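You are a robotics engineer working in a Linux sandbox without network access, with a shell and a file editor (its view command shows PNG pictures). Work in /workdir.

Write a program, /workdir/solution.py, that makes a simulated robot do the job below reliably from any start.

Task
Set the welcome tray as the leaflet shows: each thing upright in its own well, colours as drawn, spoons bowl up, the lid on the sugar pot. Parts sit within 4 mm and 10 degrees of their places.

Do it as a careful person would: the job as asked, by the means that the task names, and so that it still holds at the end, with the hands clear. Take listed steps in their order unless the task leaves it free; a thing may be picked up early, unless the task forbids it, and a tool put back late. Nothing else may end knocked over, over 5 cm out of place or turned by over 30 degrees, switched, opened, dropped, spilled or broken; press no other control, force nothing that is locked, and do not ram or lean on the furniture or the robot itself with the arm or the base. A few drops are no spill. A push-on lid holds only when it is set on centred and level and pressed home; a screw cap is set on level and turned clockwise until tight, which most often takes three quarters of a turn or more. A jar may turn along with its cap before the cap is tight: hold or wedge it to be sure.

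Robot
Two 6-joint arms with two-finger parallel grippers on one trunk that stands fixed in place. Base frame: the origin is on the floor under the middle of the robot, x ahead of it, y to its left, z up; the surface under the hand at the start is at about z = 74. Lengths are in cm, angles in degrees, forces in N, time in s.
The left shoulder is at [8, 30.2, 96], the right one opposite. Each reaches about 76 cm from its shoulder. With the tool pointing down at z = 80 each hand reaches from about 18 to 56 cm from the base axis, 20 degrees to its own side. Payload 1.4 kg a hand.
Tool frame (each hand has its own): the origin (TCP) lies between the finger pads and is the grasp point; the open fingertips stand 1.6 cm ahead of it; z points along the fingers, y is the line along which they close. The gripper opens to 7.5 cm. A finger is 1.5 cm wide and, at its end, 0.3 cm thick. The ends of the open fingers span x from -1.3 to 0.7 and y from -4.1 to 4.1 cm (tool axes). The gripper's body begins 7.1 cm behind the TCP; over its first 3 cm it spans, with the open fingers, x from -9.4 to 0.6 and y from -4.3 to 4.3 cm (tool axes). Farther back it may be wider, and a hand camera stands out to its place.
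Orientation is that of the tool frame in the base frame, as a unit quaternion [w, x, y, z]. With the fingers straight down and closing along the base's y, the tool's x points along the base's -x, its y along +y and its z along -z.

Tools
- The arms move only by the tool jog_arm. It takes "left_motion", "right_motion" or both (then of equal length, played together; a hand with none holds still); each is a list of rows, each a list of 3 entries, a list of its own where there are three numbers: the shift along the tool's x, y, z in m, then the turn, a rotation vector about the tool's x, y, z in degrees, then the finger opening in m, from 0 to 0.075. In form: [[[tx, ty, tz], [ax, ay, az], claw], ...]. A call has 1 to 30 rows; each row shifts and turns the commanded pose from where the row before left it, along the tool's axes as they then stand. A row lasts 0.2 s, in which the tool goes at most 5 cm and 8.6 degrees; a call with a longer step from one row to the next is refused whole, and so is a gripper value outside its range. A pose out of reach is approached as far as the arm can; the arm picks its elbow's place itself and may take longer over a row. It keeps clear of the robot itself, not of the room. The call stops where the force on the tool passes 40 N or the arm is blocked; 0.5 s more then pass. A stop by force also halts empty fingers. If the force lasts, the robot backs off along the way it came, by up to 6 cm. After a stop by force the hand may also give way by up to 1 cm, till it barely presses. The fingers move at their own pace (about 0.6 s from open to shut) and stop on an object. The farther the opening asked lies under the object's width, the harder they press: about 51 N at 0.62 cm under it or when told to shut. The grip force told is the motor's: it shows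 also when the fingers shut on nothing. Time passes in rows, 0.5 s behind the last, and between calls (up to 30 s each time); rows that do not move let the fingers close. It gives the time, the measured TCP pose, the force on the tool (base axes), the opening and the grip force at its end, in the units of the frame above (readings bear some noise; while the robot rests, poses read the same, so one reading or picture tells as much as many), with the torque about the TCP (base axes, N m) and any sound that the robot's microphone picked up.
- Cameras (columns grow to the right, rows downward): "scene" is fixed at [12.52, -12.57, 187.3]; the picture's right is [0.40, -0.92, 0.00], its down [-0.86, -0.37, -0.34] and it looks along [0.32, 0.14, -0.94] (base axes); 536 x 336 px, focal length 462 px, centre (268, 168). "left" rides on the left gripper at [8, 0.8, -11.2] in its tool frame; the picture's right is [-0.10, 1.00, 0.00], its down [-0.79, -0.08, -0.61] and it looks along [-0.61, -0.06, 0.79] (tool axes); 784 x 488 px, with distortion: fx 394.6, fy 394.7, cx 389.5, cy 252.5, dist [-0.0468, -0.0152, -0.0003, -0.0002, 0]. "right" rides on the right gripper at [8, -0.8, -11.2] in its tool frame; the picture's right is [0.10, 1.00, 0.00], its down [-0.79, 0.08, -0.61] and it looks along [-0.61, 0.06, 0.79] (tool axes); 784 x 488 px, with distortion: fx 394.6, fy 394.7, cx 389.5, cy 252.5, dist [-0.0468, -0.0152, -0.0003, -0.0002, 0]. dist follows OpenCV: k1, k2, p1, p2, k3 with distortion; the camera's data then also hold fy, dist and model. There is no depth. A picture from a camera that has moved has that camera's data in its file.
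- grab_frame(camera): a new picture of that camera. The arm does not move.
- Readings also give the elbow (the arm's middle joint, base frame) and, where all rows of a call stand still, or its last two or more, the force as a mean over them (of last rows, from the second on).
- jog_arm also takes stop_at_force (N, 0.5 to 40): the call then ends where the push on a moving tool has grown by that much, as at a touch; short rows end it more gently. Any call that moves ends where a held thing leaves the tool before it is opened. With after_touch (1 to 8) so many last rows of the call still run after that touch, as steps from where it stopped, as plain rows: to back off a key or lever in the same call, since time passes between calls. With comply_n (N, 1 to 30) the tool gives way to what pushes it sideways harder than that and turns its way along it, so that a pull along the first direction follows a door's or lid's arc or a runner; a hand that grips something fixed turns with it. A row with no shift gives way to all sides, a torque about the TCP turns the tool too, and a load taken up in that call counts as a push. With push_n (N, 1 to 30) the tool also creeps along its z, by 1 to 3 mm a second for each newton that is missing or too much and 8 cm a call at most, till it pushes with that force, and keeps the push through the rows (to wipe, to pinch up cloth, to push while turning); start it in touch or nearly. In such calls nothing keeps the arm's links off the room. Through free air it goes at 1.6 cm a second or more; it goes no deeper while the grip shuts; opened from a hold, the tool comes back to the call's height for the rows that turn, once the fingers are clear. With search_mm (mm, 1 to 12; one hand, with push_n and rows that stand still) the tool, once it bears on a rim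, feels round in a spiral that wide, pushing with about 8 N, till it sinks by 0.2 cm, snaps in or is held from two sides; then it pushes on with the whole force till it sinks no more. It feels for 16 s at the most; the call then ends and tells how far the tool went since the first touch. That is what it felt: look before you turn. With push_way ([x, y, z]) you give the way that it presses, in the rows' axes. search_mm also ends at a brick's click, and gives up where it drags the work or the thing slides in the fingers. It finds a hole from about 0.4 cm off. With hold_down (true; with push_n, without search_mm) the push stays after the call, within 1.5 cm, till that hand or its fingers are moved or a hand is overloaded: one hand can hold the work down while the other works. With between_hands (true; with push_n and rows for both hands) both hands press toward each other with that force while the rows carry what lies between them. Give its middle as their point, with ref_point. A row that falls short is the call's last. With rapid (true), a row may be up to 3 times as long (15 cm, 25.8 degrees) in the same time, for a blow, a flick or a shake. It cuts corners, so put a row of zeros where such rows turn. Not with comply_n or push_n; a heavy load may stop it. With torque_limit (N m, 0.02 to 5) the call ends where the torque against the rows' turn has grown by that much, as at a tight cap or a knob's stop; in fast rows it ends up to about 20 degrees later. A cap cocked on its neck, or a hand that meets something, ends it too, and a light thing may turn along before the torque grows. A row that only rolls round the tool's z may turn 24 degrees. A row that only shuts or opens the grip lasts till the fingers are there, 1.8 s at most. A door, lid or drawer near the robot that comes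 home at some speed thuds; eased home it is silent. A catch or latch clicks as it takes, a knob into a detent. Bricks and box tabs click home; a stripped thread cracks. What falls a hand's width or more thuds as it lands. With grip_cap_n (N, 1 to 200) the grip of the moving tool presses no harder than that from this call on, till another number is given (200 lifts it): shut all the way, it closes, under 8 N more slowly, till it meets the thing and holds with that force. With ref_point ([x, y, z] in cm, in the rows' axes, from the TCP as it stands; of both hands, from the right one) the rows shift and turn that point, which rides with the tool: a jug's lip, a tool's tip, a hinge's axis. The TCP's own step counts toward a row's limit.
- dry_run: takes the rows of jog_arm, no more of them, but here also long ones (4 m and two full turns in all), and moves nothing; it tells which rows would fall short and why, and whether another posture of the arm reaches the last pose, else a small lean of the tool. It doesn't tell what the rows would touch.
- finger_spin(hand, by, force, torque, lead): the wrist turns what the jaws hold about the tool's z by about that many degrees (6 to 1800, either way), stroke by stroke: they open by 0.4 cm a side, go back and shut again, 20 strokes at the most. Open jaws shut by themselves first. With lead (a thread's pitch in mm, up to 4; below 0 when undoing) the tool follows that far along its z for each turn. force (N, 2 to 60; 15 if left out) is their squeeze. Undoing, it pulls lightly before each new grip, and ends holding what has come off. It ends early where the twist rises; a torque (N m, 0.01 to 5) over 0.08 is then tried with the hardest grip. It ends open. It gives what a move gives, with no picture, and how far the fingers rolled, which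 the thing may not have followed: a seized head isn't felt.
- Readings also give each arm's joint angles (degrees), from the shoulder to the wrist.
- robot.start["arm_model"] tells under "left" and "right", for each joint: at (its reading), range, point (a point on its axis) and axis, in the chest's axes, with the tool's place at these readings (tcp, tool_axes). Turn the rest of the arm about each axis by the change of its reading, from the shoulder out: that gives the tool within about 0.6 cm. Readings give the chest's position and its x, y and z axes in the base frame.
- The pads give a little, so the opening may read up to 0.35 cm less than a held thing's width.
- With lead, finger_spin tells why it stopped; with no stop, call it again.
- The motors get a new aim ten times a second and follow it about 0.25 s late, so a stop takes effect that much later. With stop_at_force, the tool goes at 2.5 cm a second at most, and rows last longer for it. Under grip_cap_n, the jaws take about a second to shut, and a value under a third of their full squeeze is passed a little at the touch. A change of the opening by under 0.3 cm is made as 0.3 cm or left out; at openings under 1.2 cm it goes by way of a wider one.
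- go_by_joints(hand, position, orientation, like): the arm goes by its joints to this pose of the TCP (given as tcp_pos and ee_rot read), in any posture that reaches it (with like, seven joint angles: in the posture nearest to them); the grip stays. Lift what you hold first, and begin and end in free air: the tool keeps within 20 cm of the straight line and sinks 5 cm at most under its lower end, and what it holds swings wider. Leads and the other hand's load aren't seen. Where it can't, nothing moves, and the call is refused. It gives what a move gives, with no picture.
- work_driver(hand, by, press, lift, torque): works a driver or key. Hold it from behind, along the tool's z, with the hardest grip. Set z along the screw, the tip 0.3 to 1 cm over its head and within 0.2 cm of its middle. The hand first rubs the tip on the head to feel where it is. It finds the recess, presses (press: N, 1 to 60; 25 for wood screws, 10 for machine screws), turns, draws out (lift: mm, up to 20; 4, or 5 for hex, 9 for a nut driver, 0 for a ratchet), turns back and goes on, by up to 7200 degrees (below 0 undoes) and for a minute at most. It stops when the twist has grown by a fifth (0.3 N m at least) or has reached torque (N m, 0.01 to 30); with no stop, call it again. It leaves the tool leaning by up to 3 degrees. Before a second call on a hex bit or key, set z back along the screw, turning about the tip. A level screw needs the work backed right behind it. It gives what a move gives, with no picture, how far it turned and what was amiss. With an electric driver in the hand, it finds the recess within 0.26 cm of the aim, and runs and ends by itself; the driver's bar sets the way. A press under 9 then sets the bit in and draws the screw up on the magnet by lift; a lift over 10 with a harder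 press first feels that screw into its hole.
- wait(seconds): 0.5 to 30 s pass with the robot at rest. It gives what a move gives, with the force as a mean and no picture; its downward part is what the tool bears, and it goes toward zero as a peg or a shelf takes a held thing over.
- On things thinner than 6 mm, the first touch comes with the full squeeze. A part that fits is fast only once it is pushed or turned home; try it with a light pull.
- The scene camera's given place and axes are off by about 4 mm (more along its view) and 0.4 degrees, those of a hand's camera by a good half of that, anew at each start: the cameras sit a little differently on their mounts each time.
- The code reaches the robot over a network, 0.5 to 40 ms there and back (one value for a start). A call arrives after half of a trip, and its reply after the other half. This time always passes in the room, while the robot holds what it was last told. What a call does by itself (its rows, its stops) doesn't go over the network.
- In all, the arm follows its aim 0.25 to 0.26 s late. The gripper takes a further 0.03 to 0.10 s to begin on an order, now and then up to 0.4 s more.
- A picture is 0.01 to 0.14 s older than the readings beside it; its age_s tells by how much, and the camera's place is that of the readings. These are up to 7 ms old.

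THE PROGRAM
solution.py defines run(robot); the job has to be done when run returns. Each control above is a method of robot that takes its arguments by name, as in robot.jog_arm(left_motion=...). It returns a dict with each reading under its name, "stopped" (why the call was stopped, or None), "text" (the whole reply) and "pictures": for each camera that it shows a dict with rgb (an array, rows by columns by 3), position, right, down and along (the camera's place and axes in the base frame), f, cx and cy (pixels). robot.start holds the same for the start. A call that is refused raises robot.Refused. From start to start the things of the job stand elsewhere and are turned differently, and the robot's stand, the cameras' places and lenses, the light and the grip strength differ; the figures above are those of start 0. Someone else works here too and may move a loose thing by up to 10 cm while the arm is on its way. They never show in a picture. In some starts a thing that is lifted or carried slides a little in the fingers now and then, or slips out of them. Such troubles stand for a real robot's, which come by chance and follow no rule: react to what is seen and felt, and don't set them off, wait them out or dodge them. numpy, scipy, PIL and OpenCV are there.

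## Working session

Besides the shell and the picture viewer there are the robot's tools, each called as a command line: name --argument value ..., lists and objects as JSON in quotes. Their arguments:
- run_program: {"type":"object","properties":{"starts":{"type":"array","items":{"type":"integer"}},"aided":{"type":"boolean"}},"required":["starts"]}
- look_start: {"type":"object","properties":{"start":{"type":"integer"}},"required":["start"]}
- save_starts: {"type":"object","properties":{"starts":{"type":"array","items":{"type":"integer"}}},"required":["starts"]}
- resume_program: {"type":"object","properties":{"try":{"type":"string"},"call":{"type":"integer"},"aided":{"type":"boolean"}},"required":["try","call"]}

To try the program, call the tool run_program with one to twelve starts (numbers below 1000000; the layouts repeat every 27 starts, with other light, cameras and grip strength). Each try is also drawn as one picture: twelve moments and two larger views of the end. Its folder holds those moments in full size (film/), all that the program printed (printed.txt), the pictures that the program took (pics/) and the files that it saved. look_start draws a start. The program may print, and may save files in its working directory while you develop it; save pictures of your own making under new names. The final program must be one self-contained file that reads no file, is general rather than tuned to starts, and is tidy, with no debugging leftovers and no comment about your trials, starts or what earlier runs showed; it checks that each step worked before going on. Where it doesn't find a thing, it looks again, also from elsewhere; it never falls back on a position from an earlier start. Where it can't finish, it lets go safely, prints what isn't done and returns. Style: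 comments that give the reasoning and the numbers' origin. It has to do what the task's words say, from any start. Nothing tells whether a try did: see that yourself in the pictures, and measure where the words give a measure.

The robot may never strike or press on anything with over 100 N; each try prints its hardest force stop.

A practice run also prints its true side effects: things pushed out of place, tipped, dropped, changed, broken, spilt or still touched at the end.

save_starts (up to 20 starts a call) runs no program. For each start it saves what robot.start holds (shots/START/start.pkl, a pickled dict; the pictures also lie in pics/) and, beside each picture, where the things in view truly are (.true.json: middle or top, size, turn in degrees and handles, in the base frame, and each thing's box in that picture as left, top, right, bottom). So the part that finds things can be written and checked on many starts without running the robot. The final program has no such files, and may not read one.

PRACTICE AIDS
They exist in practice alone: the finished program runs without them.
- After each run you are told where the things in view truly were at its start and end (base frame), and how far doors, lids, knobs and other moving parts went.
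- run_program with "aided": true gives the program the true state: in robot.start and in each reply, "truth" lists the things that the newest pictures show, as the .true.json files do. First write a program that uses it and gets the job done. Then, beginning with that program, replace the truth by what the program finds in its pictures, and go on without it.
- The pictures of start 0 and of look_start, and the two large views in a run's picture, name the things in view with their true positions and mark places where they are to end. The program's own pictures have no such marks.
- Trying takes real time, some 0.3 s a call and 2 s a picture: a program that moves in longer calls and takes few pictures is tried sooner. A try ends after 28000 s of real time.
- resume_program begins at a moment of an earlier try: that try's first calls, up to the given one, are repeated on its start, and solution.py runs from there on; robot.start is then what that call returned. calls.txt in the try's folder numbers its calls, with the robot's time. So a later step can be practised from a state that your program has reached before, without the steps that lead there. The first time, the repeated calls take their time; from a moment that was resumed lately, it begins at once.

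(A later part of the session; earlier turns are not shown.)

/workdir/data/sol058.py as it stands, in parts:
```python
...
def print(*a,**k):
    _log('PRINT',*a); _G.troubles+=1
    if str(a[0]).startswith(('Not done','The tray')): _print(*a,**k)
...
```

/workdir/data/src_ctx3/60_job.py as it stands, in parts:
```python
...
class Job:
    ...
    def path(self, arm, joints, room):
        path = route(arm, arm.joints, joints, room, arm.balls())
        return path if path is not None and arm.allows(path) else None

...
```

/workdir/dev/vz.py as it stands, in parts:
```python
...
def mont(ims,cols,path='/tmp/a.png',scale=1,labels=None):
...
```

View /tmp/c.png

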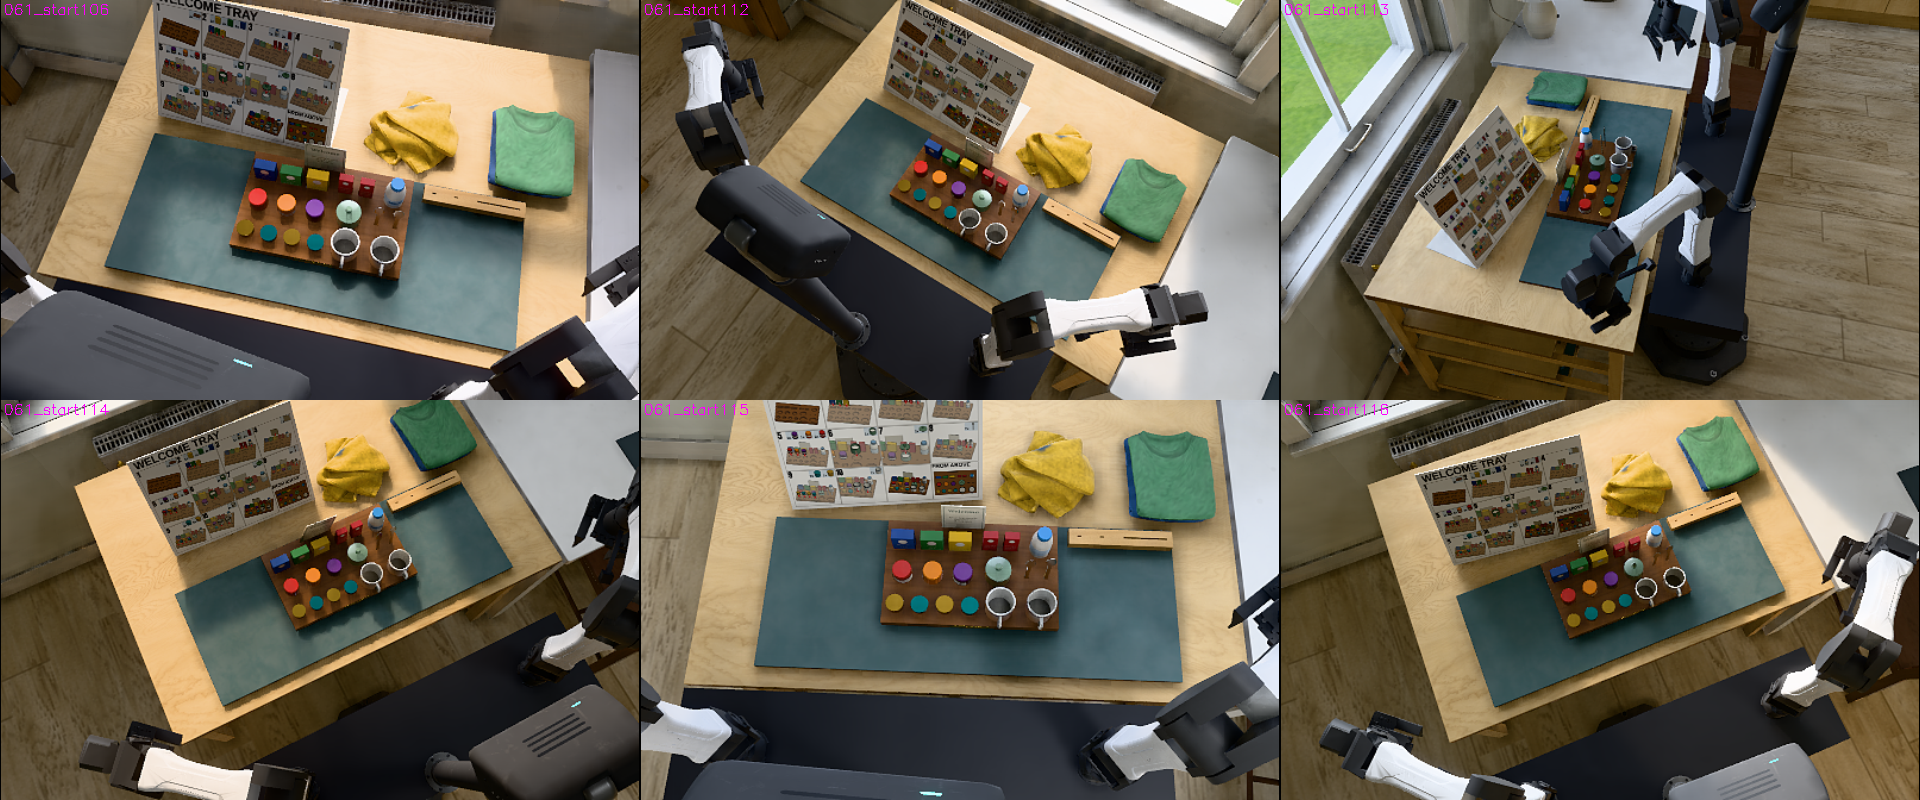

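View /tmp/a.png

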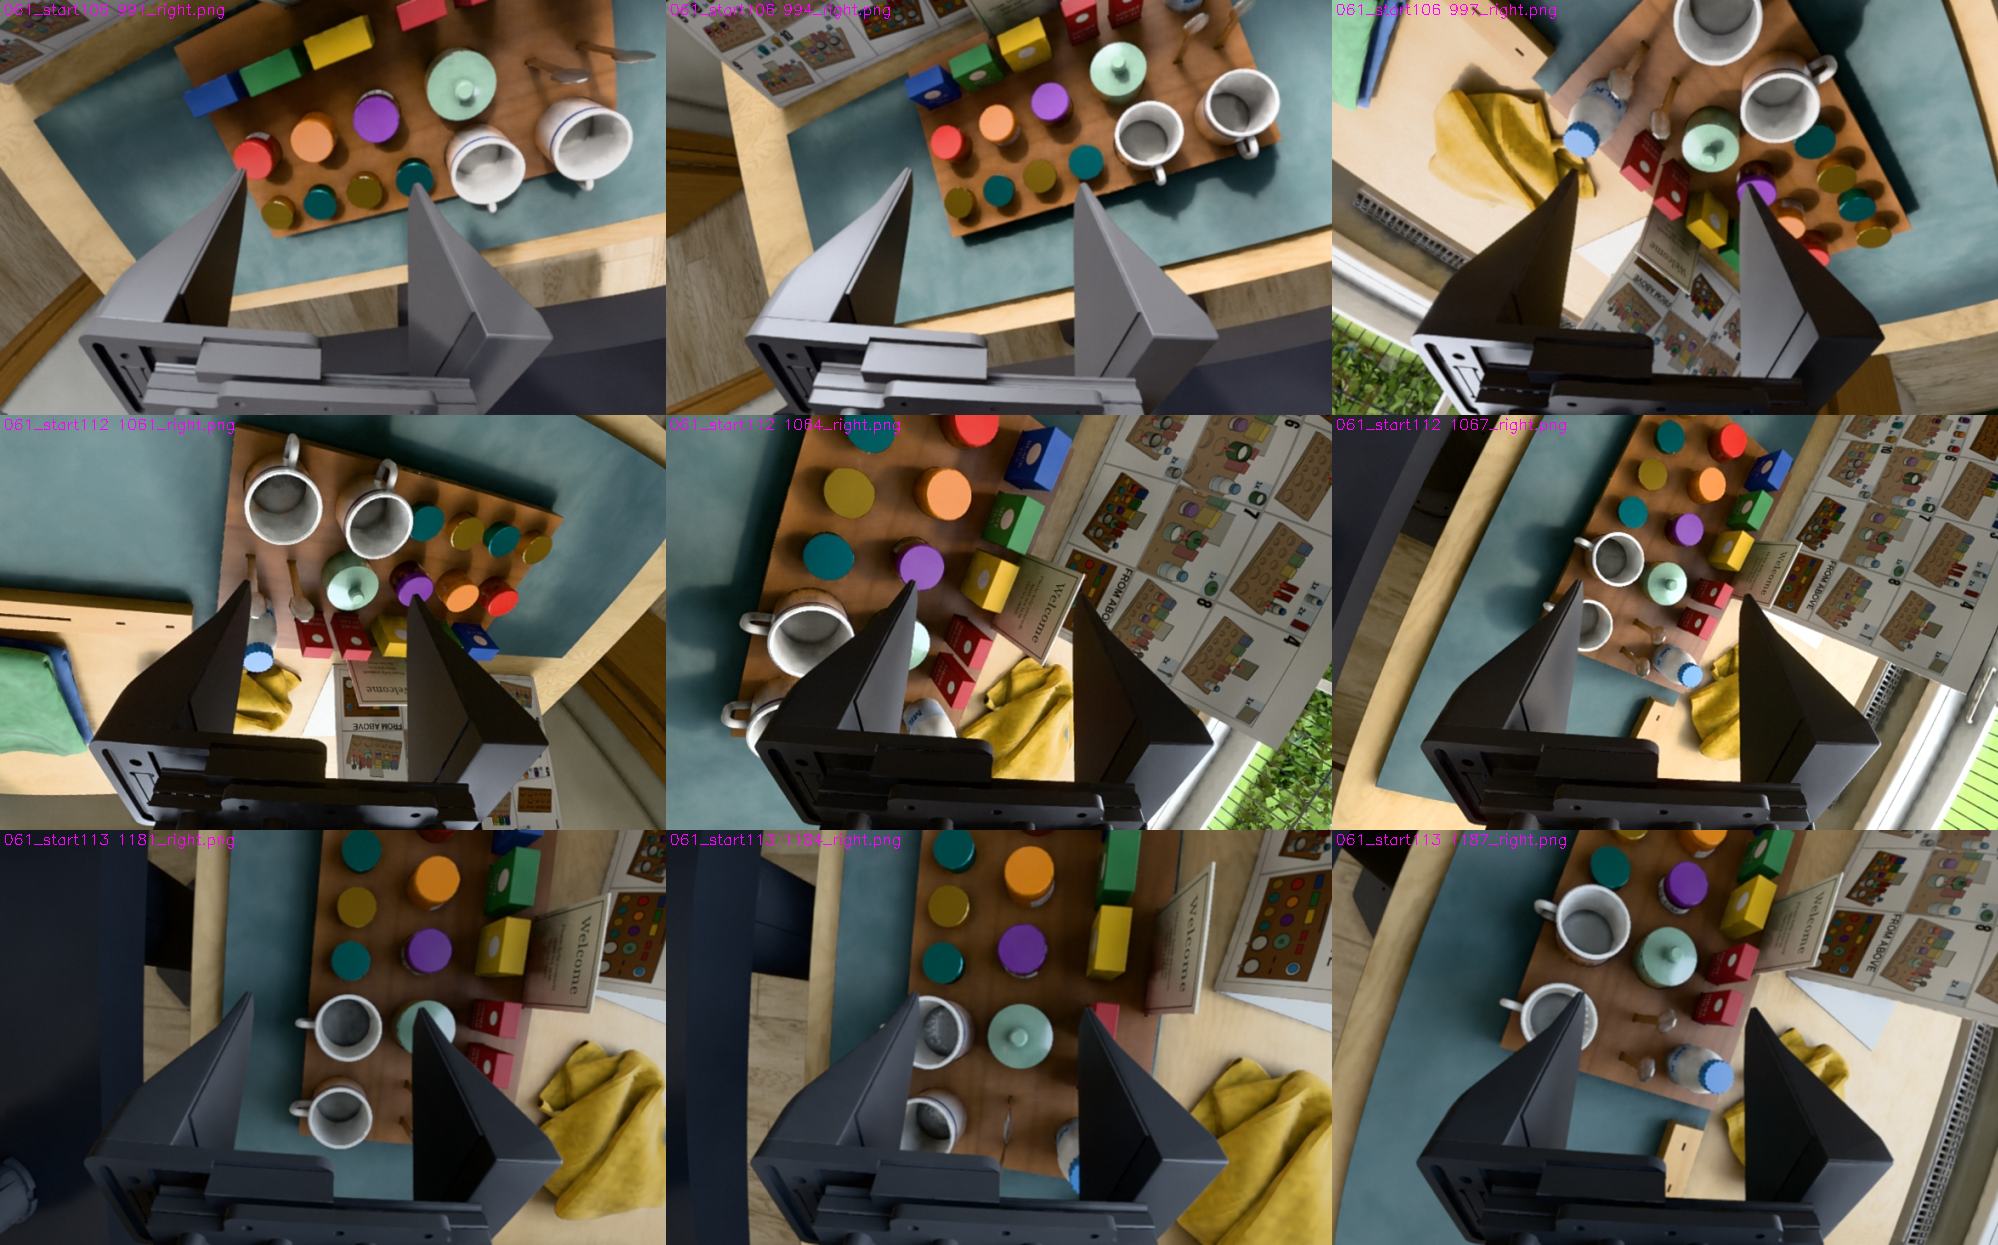

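View /tmp/b.png

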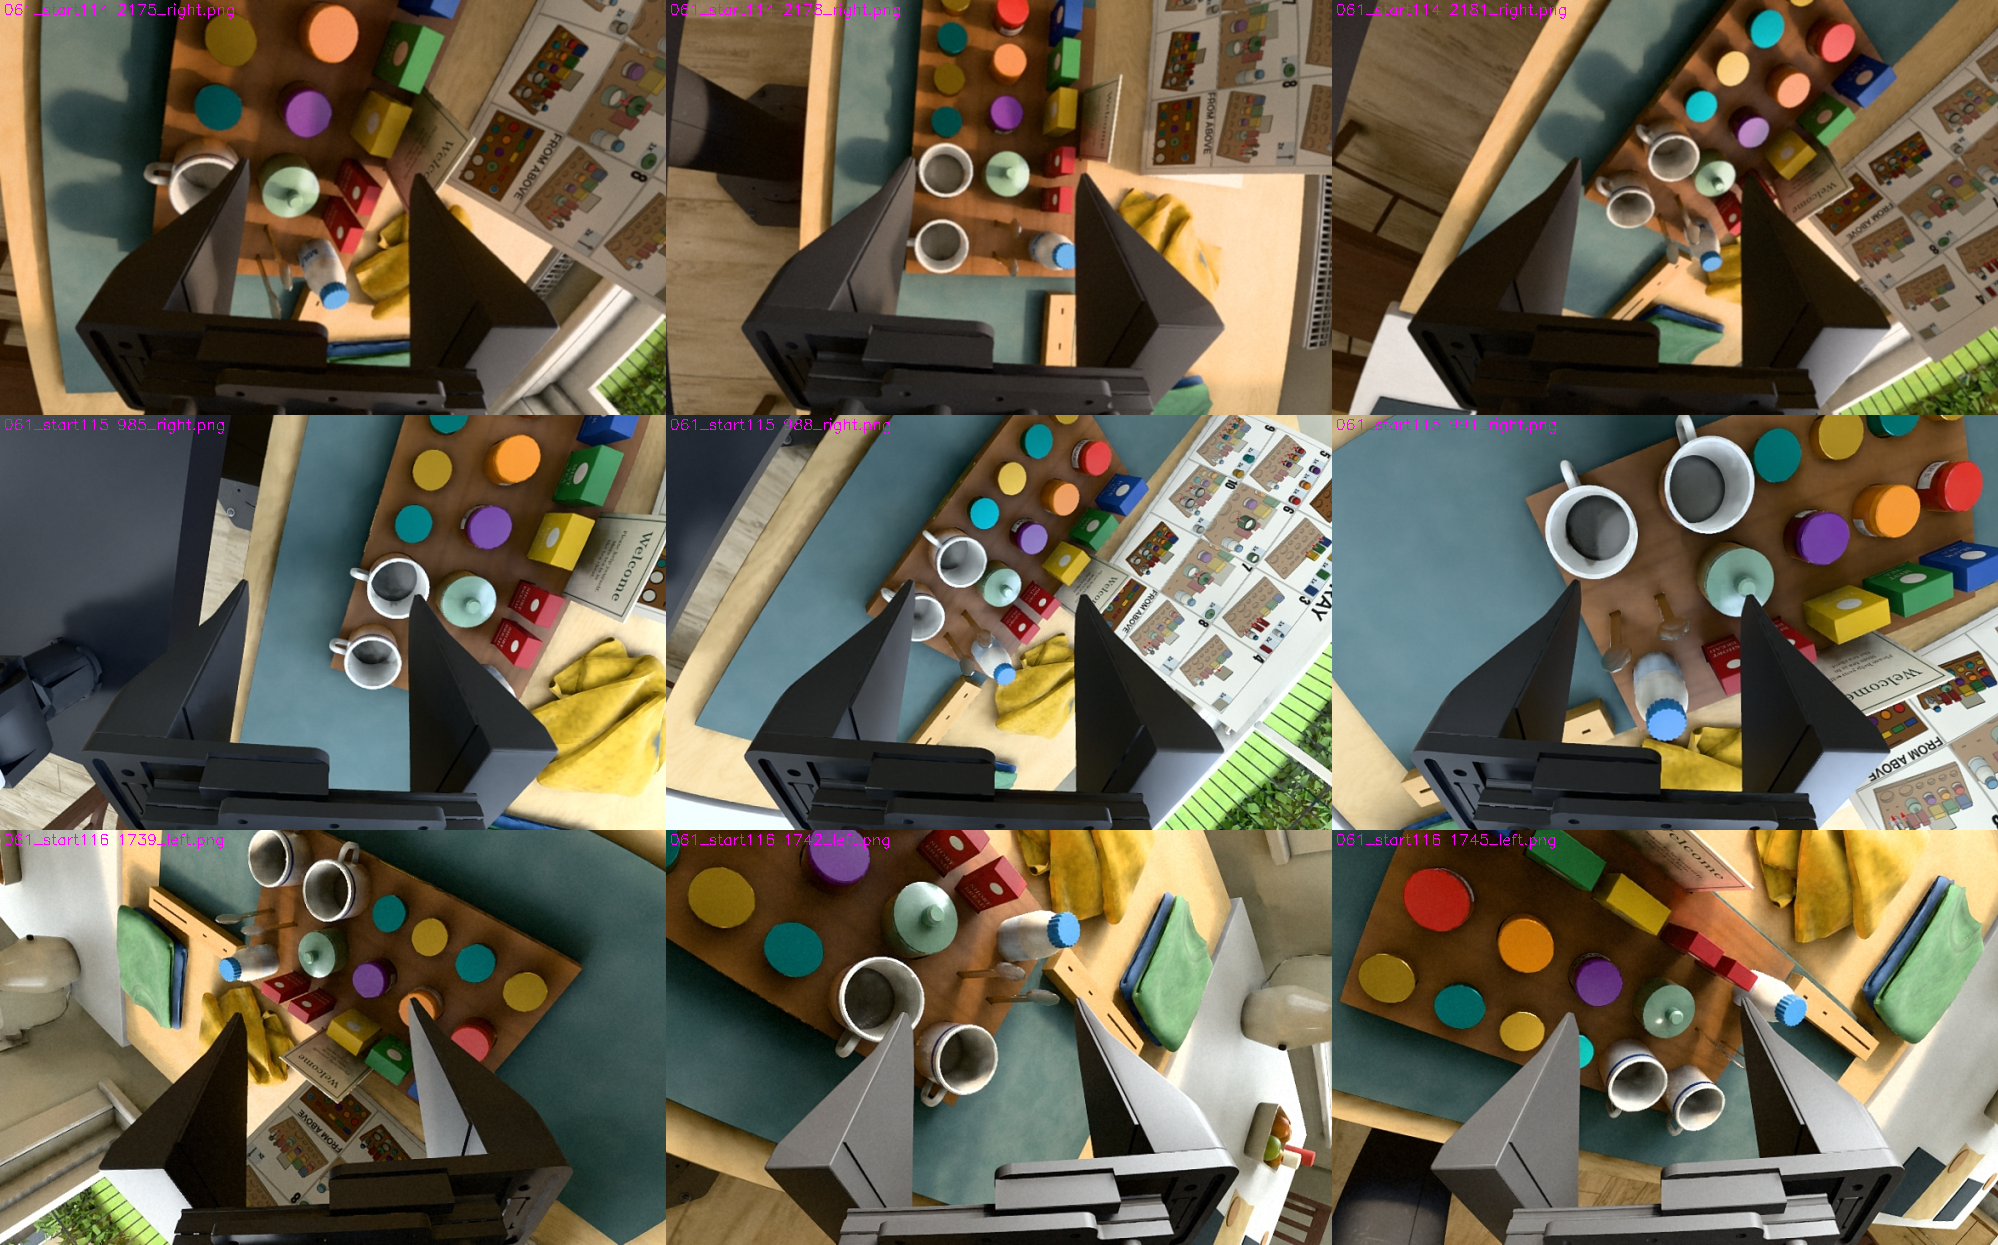

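```bash
cd /workdir/dev; cat ../runs/061_start114/printed.txt | head -16; grep -n -i -E "left the tool|stopp" ../runs/061_start114/calls.txt | head; sed -n 600,606p ../runs/061_start114/calls.txt; cat > cm.py <<'E'
# cm.py RUN from to [step]: montage of a tidy run's pictures
import cv2,glob,sys,os,vz
run,a,b=sys.argv[1],int(sys.argv[2]),int(sys.argv[3]); st=int(sys.argv[4]) if len(sys.argv)>4 else 1
n=lambda f:int(os.path.basename(f).split('_')[0])
fs=[f for f in sorted(glob.glob(f'/workdir/runs/{run}/pics/*.png'),key=n) if a<=n(f)<=b][::st]
print(len(fs)); cols=4 if len(fs)<=16 else 6 if len(fs)<=36 else 8
vz.mont([cv2.imread(f)[...,::-1] for f in fs],cols,labels=[os.path.basename(f)[:-4] for f in fs],scale=2000/784/cols)
E
python cm.py 061_start114 500 1100 3
```

```text
blue tea: the yellow tea is not where it was
blue tea: the blue tea needs another grip
blue tea: the blue tea is not where it was
blue tea: the blue tea is not where it was
blue tea: the blue tea needs another grip
blue tea: the blue tea needs another grip
green tea: the green tea is not where it was
green tea: the green tea is not where it was
green tea: the green tea is not where it was
shortbread 2: the shortbread needs another grip
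card: the card slipped out of the fingers
card: nothing found that can be moved there
card: nothing found that can be moved there
card: nothing found that can be moved there
teal capsule 1: the teal capsule needs another grip
teal capsule 2: the teal capsule needs another grip
600 900.4 s grab_frame
601 901.8 s jog_arm
602 903.6 s jog_arm
603 904.9 s jog_arm
604 907.6 s jog_arm
605 909.5 s jog_arm
606 909.6 s dry_run
42
```

View /tmp/a.png

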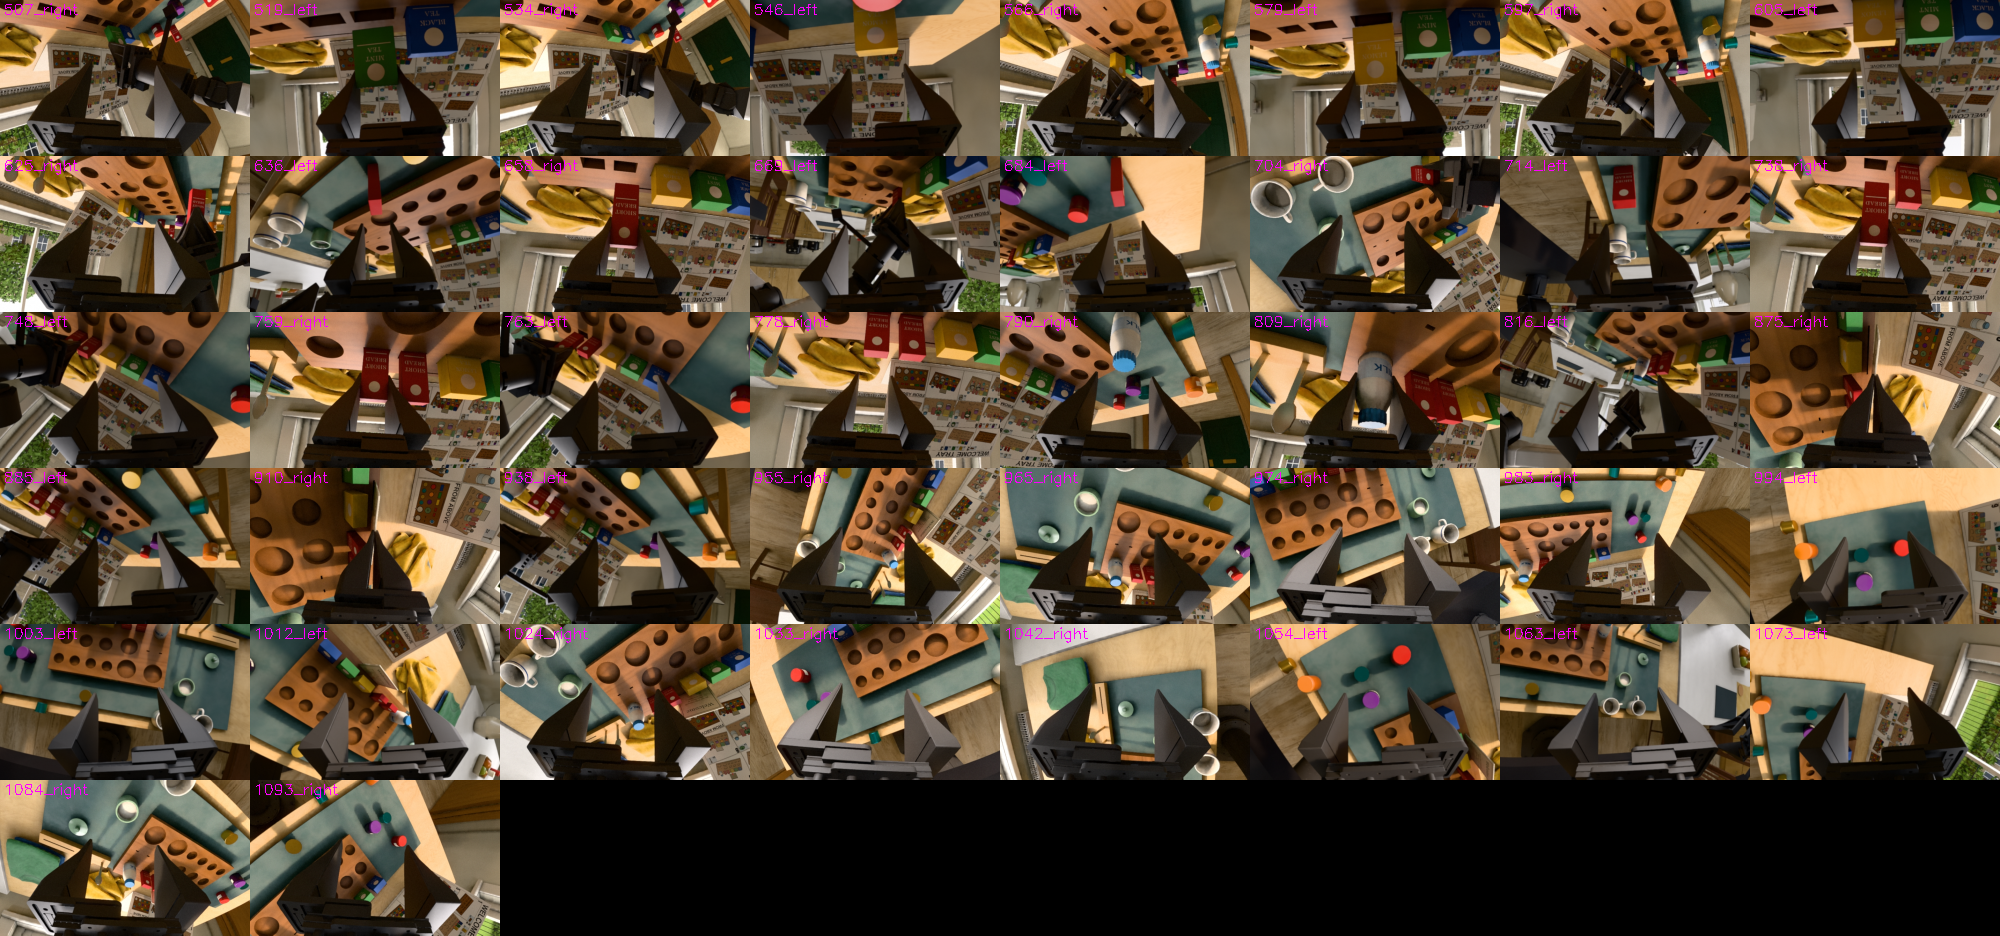

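```bash
cd /workdir; ls runs | tail -12; cat runs/061_start114/printed.txt; cmp solution.py data/sol061.py && echo same; cd dev; cat cm.py; python cm.py 061_start114 870 960
```

```text
060_start106
060_start107
060_start108
060_start109
060_start110
060_start111
061_start106
061_start112
061_start113
061_start114
061_start115
061_start116
blue tea: the yellow tea is not where it was
blue tea: the blue tea needs another grip
blue tea: the blue tea is not where it was
blue tea: the blue tea is not where it was
blue tea: the blue tea needs another grip
blue tea: the blue tea needs another grip
green tea: the green tea is not where it was
green tea: the green tea is not where it was
green tea: the green tea is not where it was
shortbread 2: the shortbread needs another grip
card: the card slipped out of the fingers
card: nothing found that can be moved there
card: nothing found that can be moved there
card: nothing found that can be moved there
teal capsule 1: the teal capsule needs another grip
teal capsule 2: the teal capsule needs another grip
teal capsule 2: the teal capsule needs another grip
teal capsule 2: the teal capsule needs another grip
teal capsule 2: the teal capsule needs another grip
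teal capsule 2: the teal capsule needs another grip
cup 1: the cup slipped out of the fingers
card: nothing found that can be moved there
card: nothing found that can be moved there
card: nothing found that can be moved there
card: nothing found that can be moved there
card: nothing found that can be moved there
card: nothing found that can be moved there
Not done: card
same
# cm.py RUN from to [step]: montage of a tidy run's pictures
import cv2,glob,sys,os,vz
run,a,b=sys.argv[1],int(sys.argv[2]),int(sys.argv[3]); st=int(sys.argv[4]) if len(sys.argv)>4 else 1
n=lambda f:int(os.path.basename(f).split('_')[0])
fs=[f for f in sorted(glob.glob(f'/workdir/runs/{run}/pics/*.png'),key=n) if a<=n(f)<=b][::st]
print(len(fs)); cols=4 if len(fs)<=16 else 6 if len(fs)<=36 else 8
vz.mont([cv2.imread(f)[...,::-1] for f in fs],cols,labels=[os.path.basename(f)[:-4] for f in fs],scale=2000/784/cols)
14
```

View /tmp/a.png

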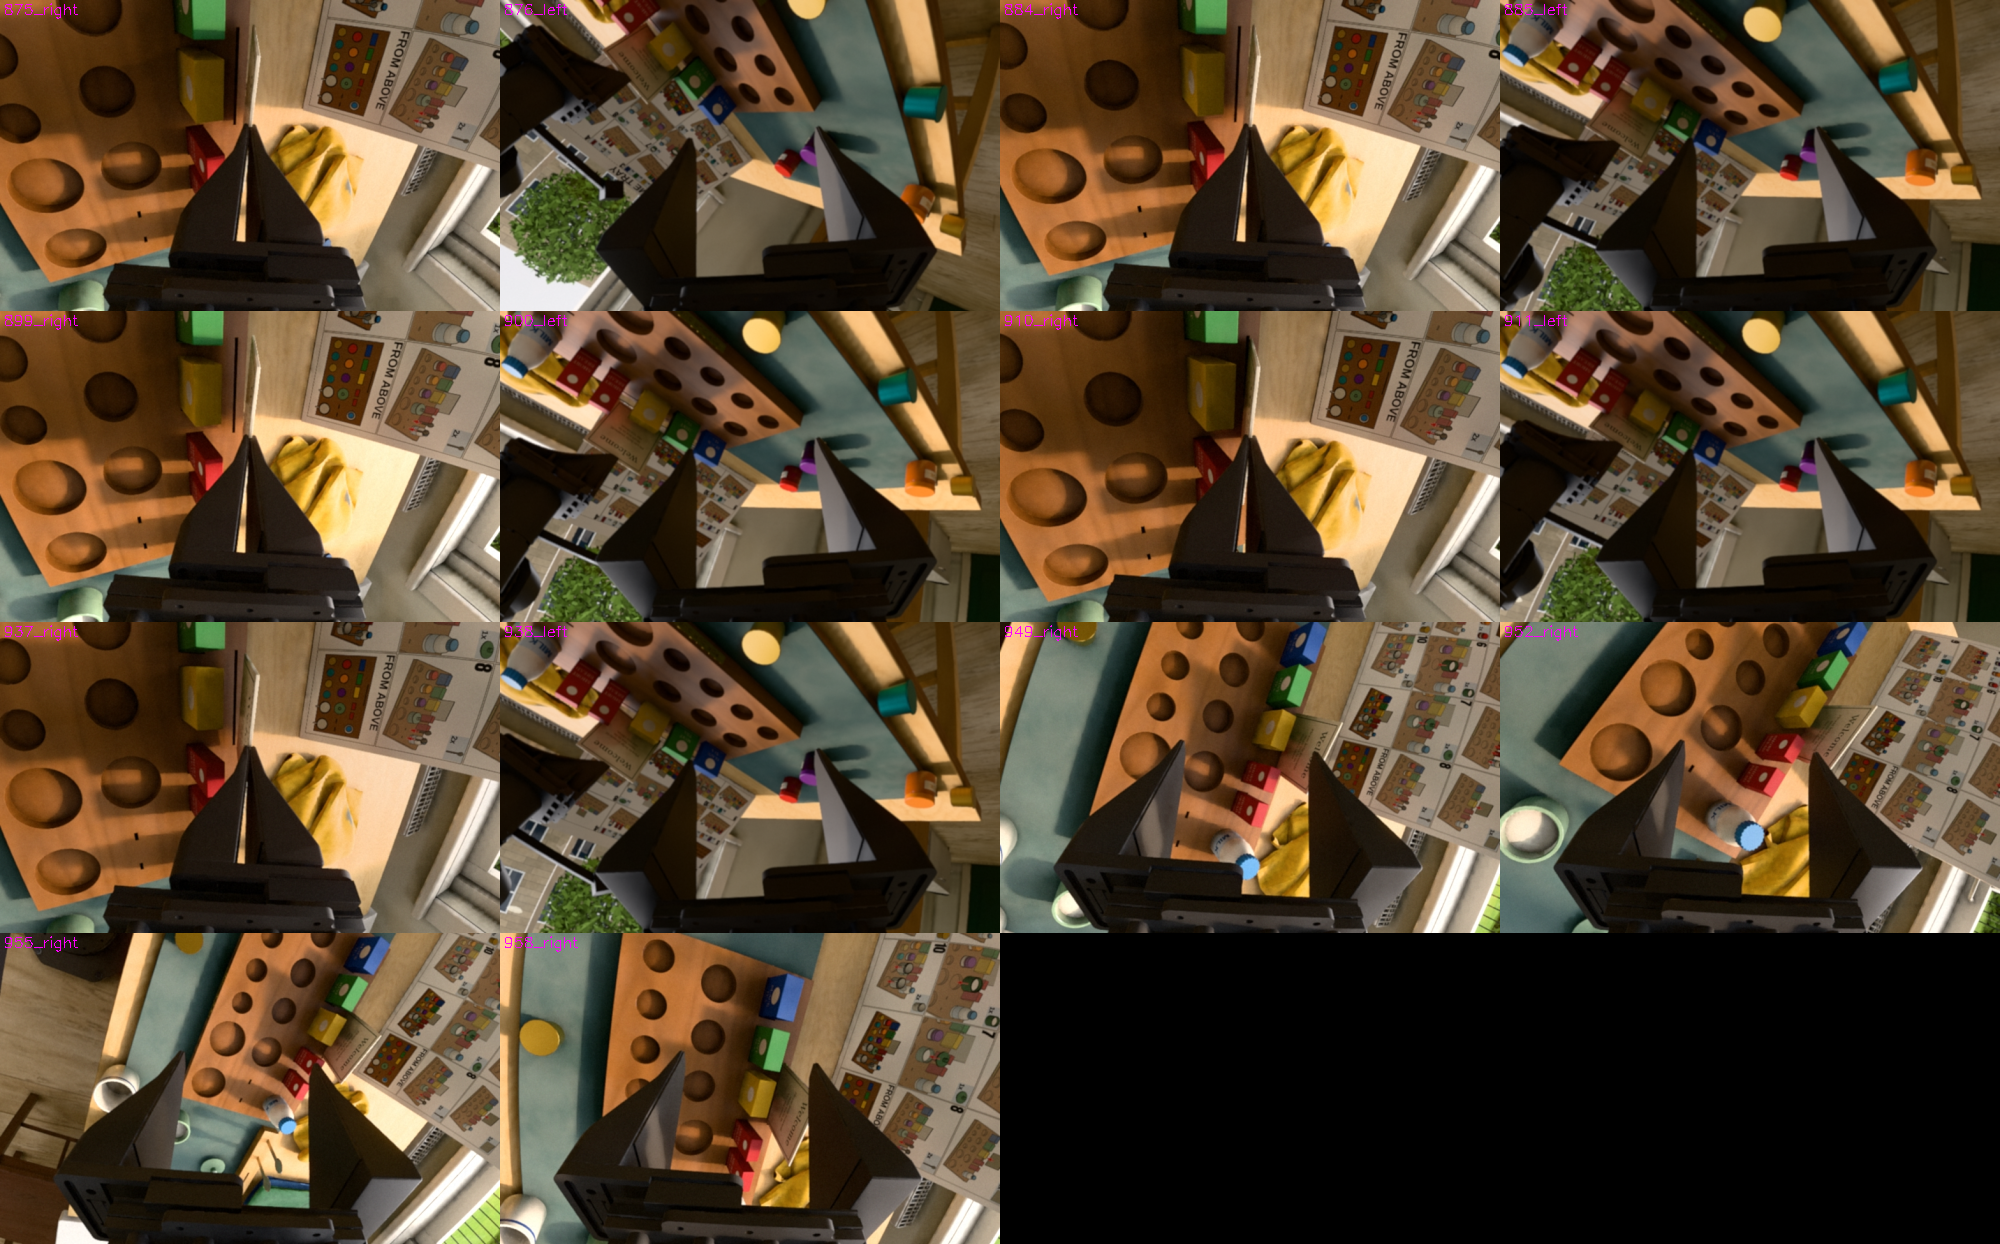

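```bash
cd /workdir; sed -n '905,950p' runs/061_start114/calls.txt | cut -c1-260; grep -n "def " src/60_job.py
```

```text
905 1346.0 s jog_arm
906 1346.0 s grab_frame
907 1346.2 s dry_run
908 1348.7 s jog_arm
909 1348.7 s grab_frame
910 1348.8 s dry_run
911 1350.9 s jog_arm
912 1350.9 s grab_frame
913 1351.0 s dry_run
914 1356.5 s jog_arm
915 1356.6 s grab_frame
916 1356.7 s dry_run
917 1359.2 s jog_arm
918 1359.2 s grab_frame
919 1359.4 s dry_run
920 1362.7 s jog_arm
921 1362.7 s grab_frame
922 1362.9 s dry_run
923 1365.4 s jog_arm
924 1365.4 s grab_frame
925 1366.0 s dry_run
926 1371.5 s jog_arm
927 1371.5 s grab_frame
928 1371.6 s dry_run
929 1374.3 s jog_arm
930 1374.3 s grab_frame
931 1374.8 s dry_run
932 1379.5 s jog_arm
933 1379.5 s dry_run
934 1383.4 s jog_arm
935 1383.4 s grab_frame
936 1383.7 s dry_run
937 1387.2 s jog_arm
938 1387.2 s grab_frame
939 1387.7 s dry_run
940 1390.8 s jog_arm
941 1390.8 s grab_frame
942 1391.1 s dry_run
943 1394.0 s jog_arm
944 1394.0 s grab_frame
945 1394.6 s dry_run
946 1399.3 s jog_arm
947 1399.3 s grab_frame
948 1399.6 s dry_run
949 1402.4 s jog_arm
950 1402.4 s grab_frame
10:    def __init__(self, robot):
21:    def missing(self):
28:    def undone(self):
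31:    def placed(self, step):
35:    def at_rest(self, *without):
38:    def blockers(self, *without):
41:    def room(self, *without, blind=False):
48:    def lose(self, thing):
54:    def go(self, arm, joints, room):
61:    def park(self, arm):
72:    def perches(self, arm, count):
80:    def outlooks(self, arm, points):
91:    def perch(self, arm, joints, merit):
96:    def look_from(self, arm, joints, merit):
102:    def calibrate(self, arm):
115:    def cover(self, arm, points, need, most):
130:    def watch(self, centre, radius, most):
141:    def locate_tray(self):
155:    def survey(self):
175:    def search(self):
196:    def sighting(self, thing, views):
210:    def confirm(self, thing, views):
224:    def review(self, thing, views):
233:    def call_witness(self, arm):
245:        def framed(spots):
267:    def look_on(self):
271:    def view_load(self, arm):
278:    def check_load(self, arm, bumped=False):
287:        def fit(hold, slide, swivel):
294:        def slid(slides, swivels, hinge=0):
298:        def bordered(holds):
332:    def plans(self, step, tried):
351:    def clearing(self, other, thing, tried):
356:    def first_move(self, plan):
374:    def widest(self, tool, thing, least):
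380:    def approach(self, arm, thing, pose, grip):
405:    def pick(self, arm, thing, tool, grip):
433:    def lift(self, arm, by):
442:    def draw_out(arm):
452:        def haul(by, tilt):
472:    def set_down(self, arm, target, depth):
477:        def off():
480:        def bring(height, touching=False):
483:        def sink():
515:    def slot_in(self, arm, seat, tilt):
527:        def bring(across, along, height, swing=0.0, touching=True):
530:        def off():
533:        def press(across, along):
542:        def catch(most):
583:    def stand_up(self, arm, seat, tilt):
618:    def release(self, arm, least):
630:    def deliver(self, arm, plan, opening):
671:    def recover(self):
677:    def ground(self, arm):
684:    def withdraw(self, arm):
694:    def advance(self, step, tried):
710:    def fulfil(self, step):
732:    def work(self):
746:def squeeze(thing):
751:def headroom(tool, thing, gap):
756:def try_to(action, *arguments):
764:def run(robot):
```

```bash
cd /workdir; awk '/def slot_in/,/def stand_up/' src/60_job.py | head -220
```

```text
    def slot_in(self, arm, seat, tilt):
        """Brings the card into a slot, where the tool has that tilt in the end; answers as set_down does.

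        The card leans with the tool, and one corner of its foot is the lowest.  That corner is
        pushed across the slot like a chisel, so that it digs in, and then along to the slot's end.
        """
        (home, depth), side = SEATS[seat], SIDE[arm.name]
        corner, roll = np.array([-0.1, 4.5 * side, 0]), 6 * side
        end = apply(home, corner * Y) + depth * Z
        # Leaning by three quarters of the tilt, the card needs no more reach than upright.
        attitude = turn(X, -roll) @ turn(Y, -0.75 * tilt) @ shift(*-corner)

        def bring(across, along, height, swing=0.0, touching=True):
            arm.glide(swung(shift(*end + (across, along * side, height)) @ attitude @ inv(arm.hold), swing), 0.3, touching)

        def off():
            return (apply(arm.tool @ arm.hold, corner) - end) * (1, side, 1)

        def press(across, along):
            """Presses the corner down till it stalls; gives its height."""
            for _ in range(4):
                height = off()[2]
                bring(across, along, min(height, 0) - 0.6)
                if off()[2] > height - 0.2:
                    break
            return off()[2]

        def catch(most):
            """Lands the corner behind the slot and drags it across; true once it is in and at the slot's end."""
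            for height in (0.8, 0.4):
                bring(0.35, -0.4, height, touching=False)
            top, start = press(0.35, -0.4), off()[0]
            # The wrist is so soft that the corner slides only when the hand has gone well ahead.
            for ahead in np.arange(-0.4, most, 0.2):
                bring(start - ahead, -0.4, top - 0.2, swing=-3)
                if press(min(off()[0], start), -0.4) < top - 0.17 or off()[0] < -0.6:
                    break
            # If it has stayed where it was, it may have landed in the slot; the slot's end will tell.
            # Pressed down, the corner is wedged; it slides along only once it has been eased up.
            for ease in (0.15, 0.25, 0.35):
                across, _, height = off()
                for lift in (0, ease):
                    bring(across, 1.2, height + lift)
                if off()[1] > 0.7 or press(across, 0.3) > max(top - 0.17, -0.3):
                    break
                self.check_load(arm)
                if abs(off()[0]) > 0.5:
                    break
                if off()[1] > -0.2:
                    return True
            return False

        for attempt in range(8):
            bring(0.35, -0.4, 1.5, touching=False)
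            if self.check_load(arm):
                return None
            if not catch(0.7 + 0.2 * attempt):
                self.lift(arm, 1.5 - off()[2])
                continue
            # Once it is let go, the card rolls about that corner till its whole foot is down.
            arm.hold = arm.hold @ shift(*corner) @ turn(X, roll) @ shift(*-corner)
            if self.stand_up(arm, seat, tilt):
                return True
            arm.shut(PINCH)
            arm.gripped = 0.2
            self.draw_out(arm)
        return False

    def stand_up(self, arm, seat, tilt):
```

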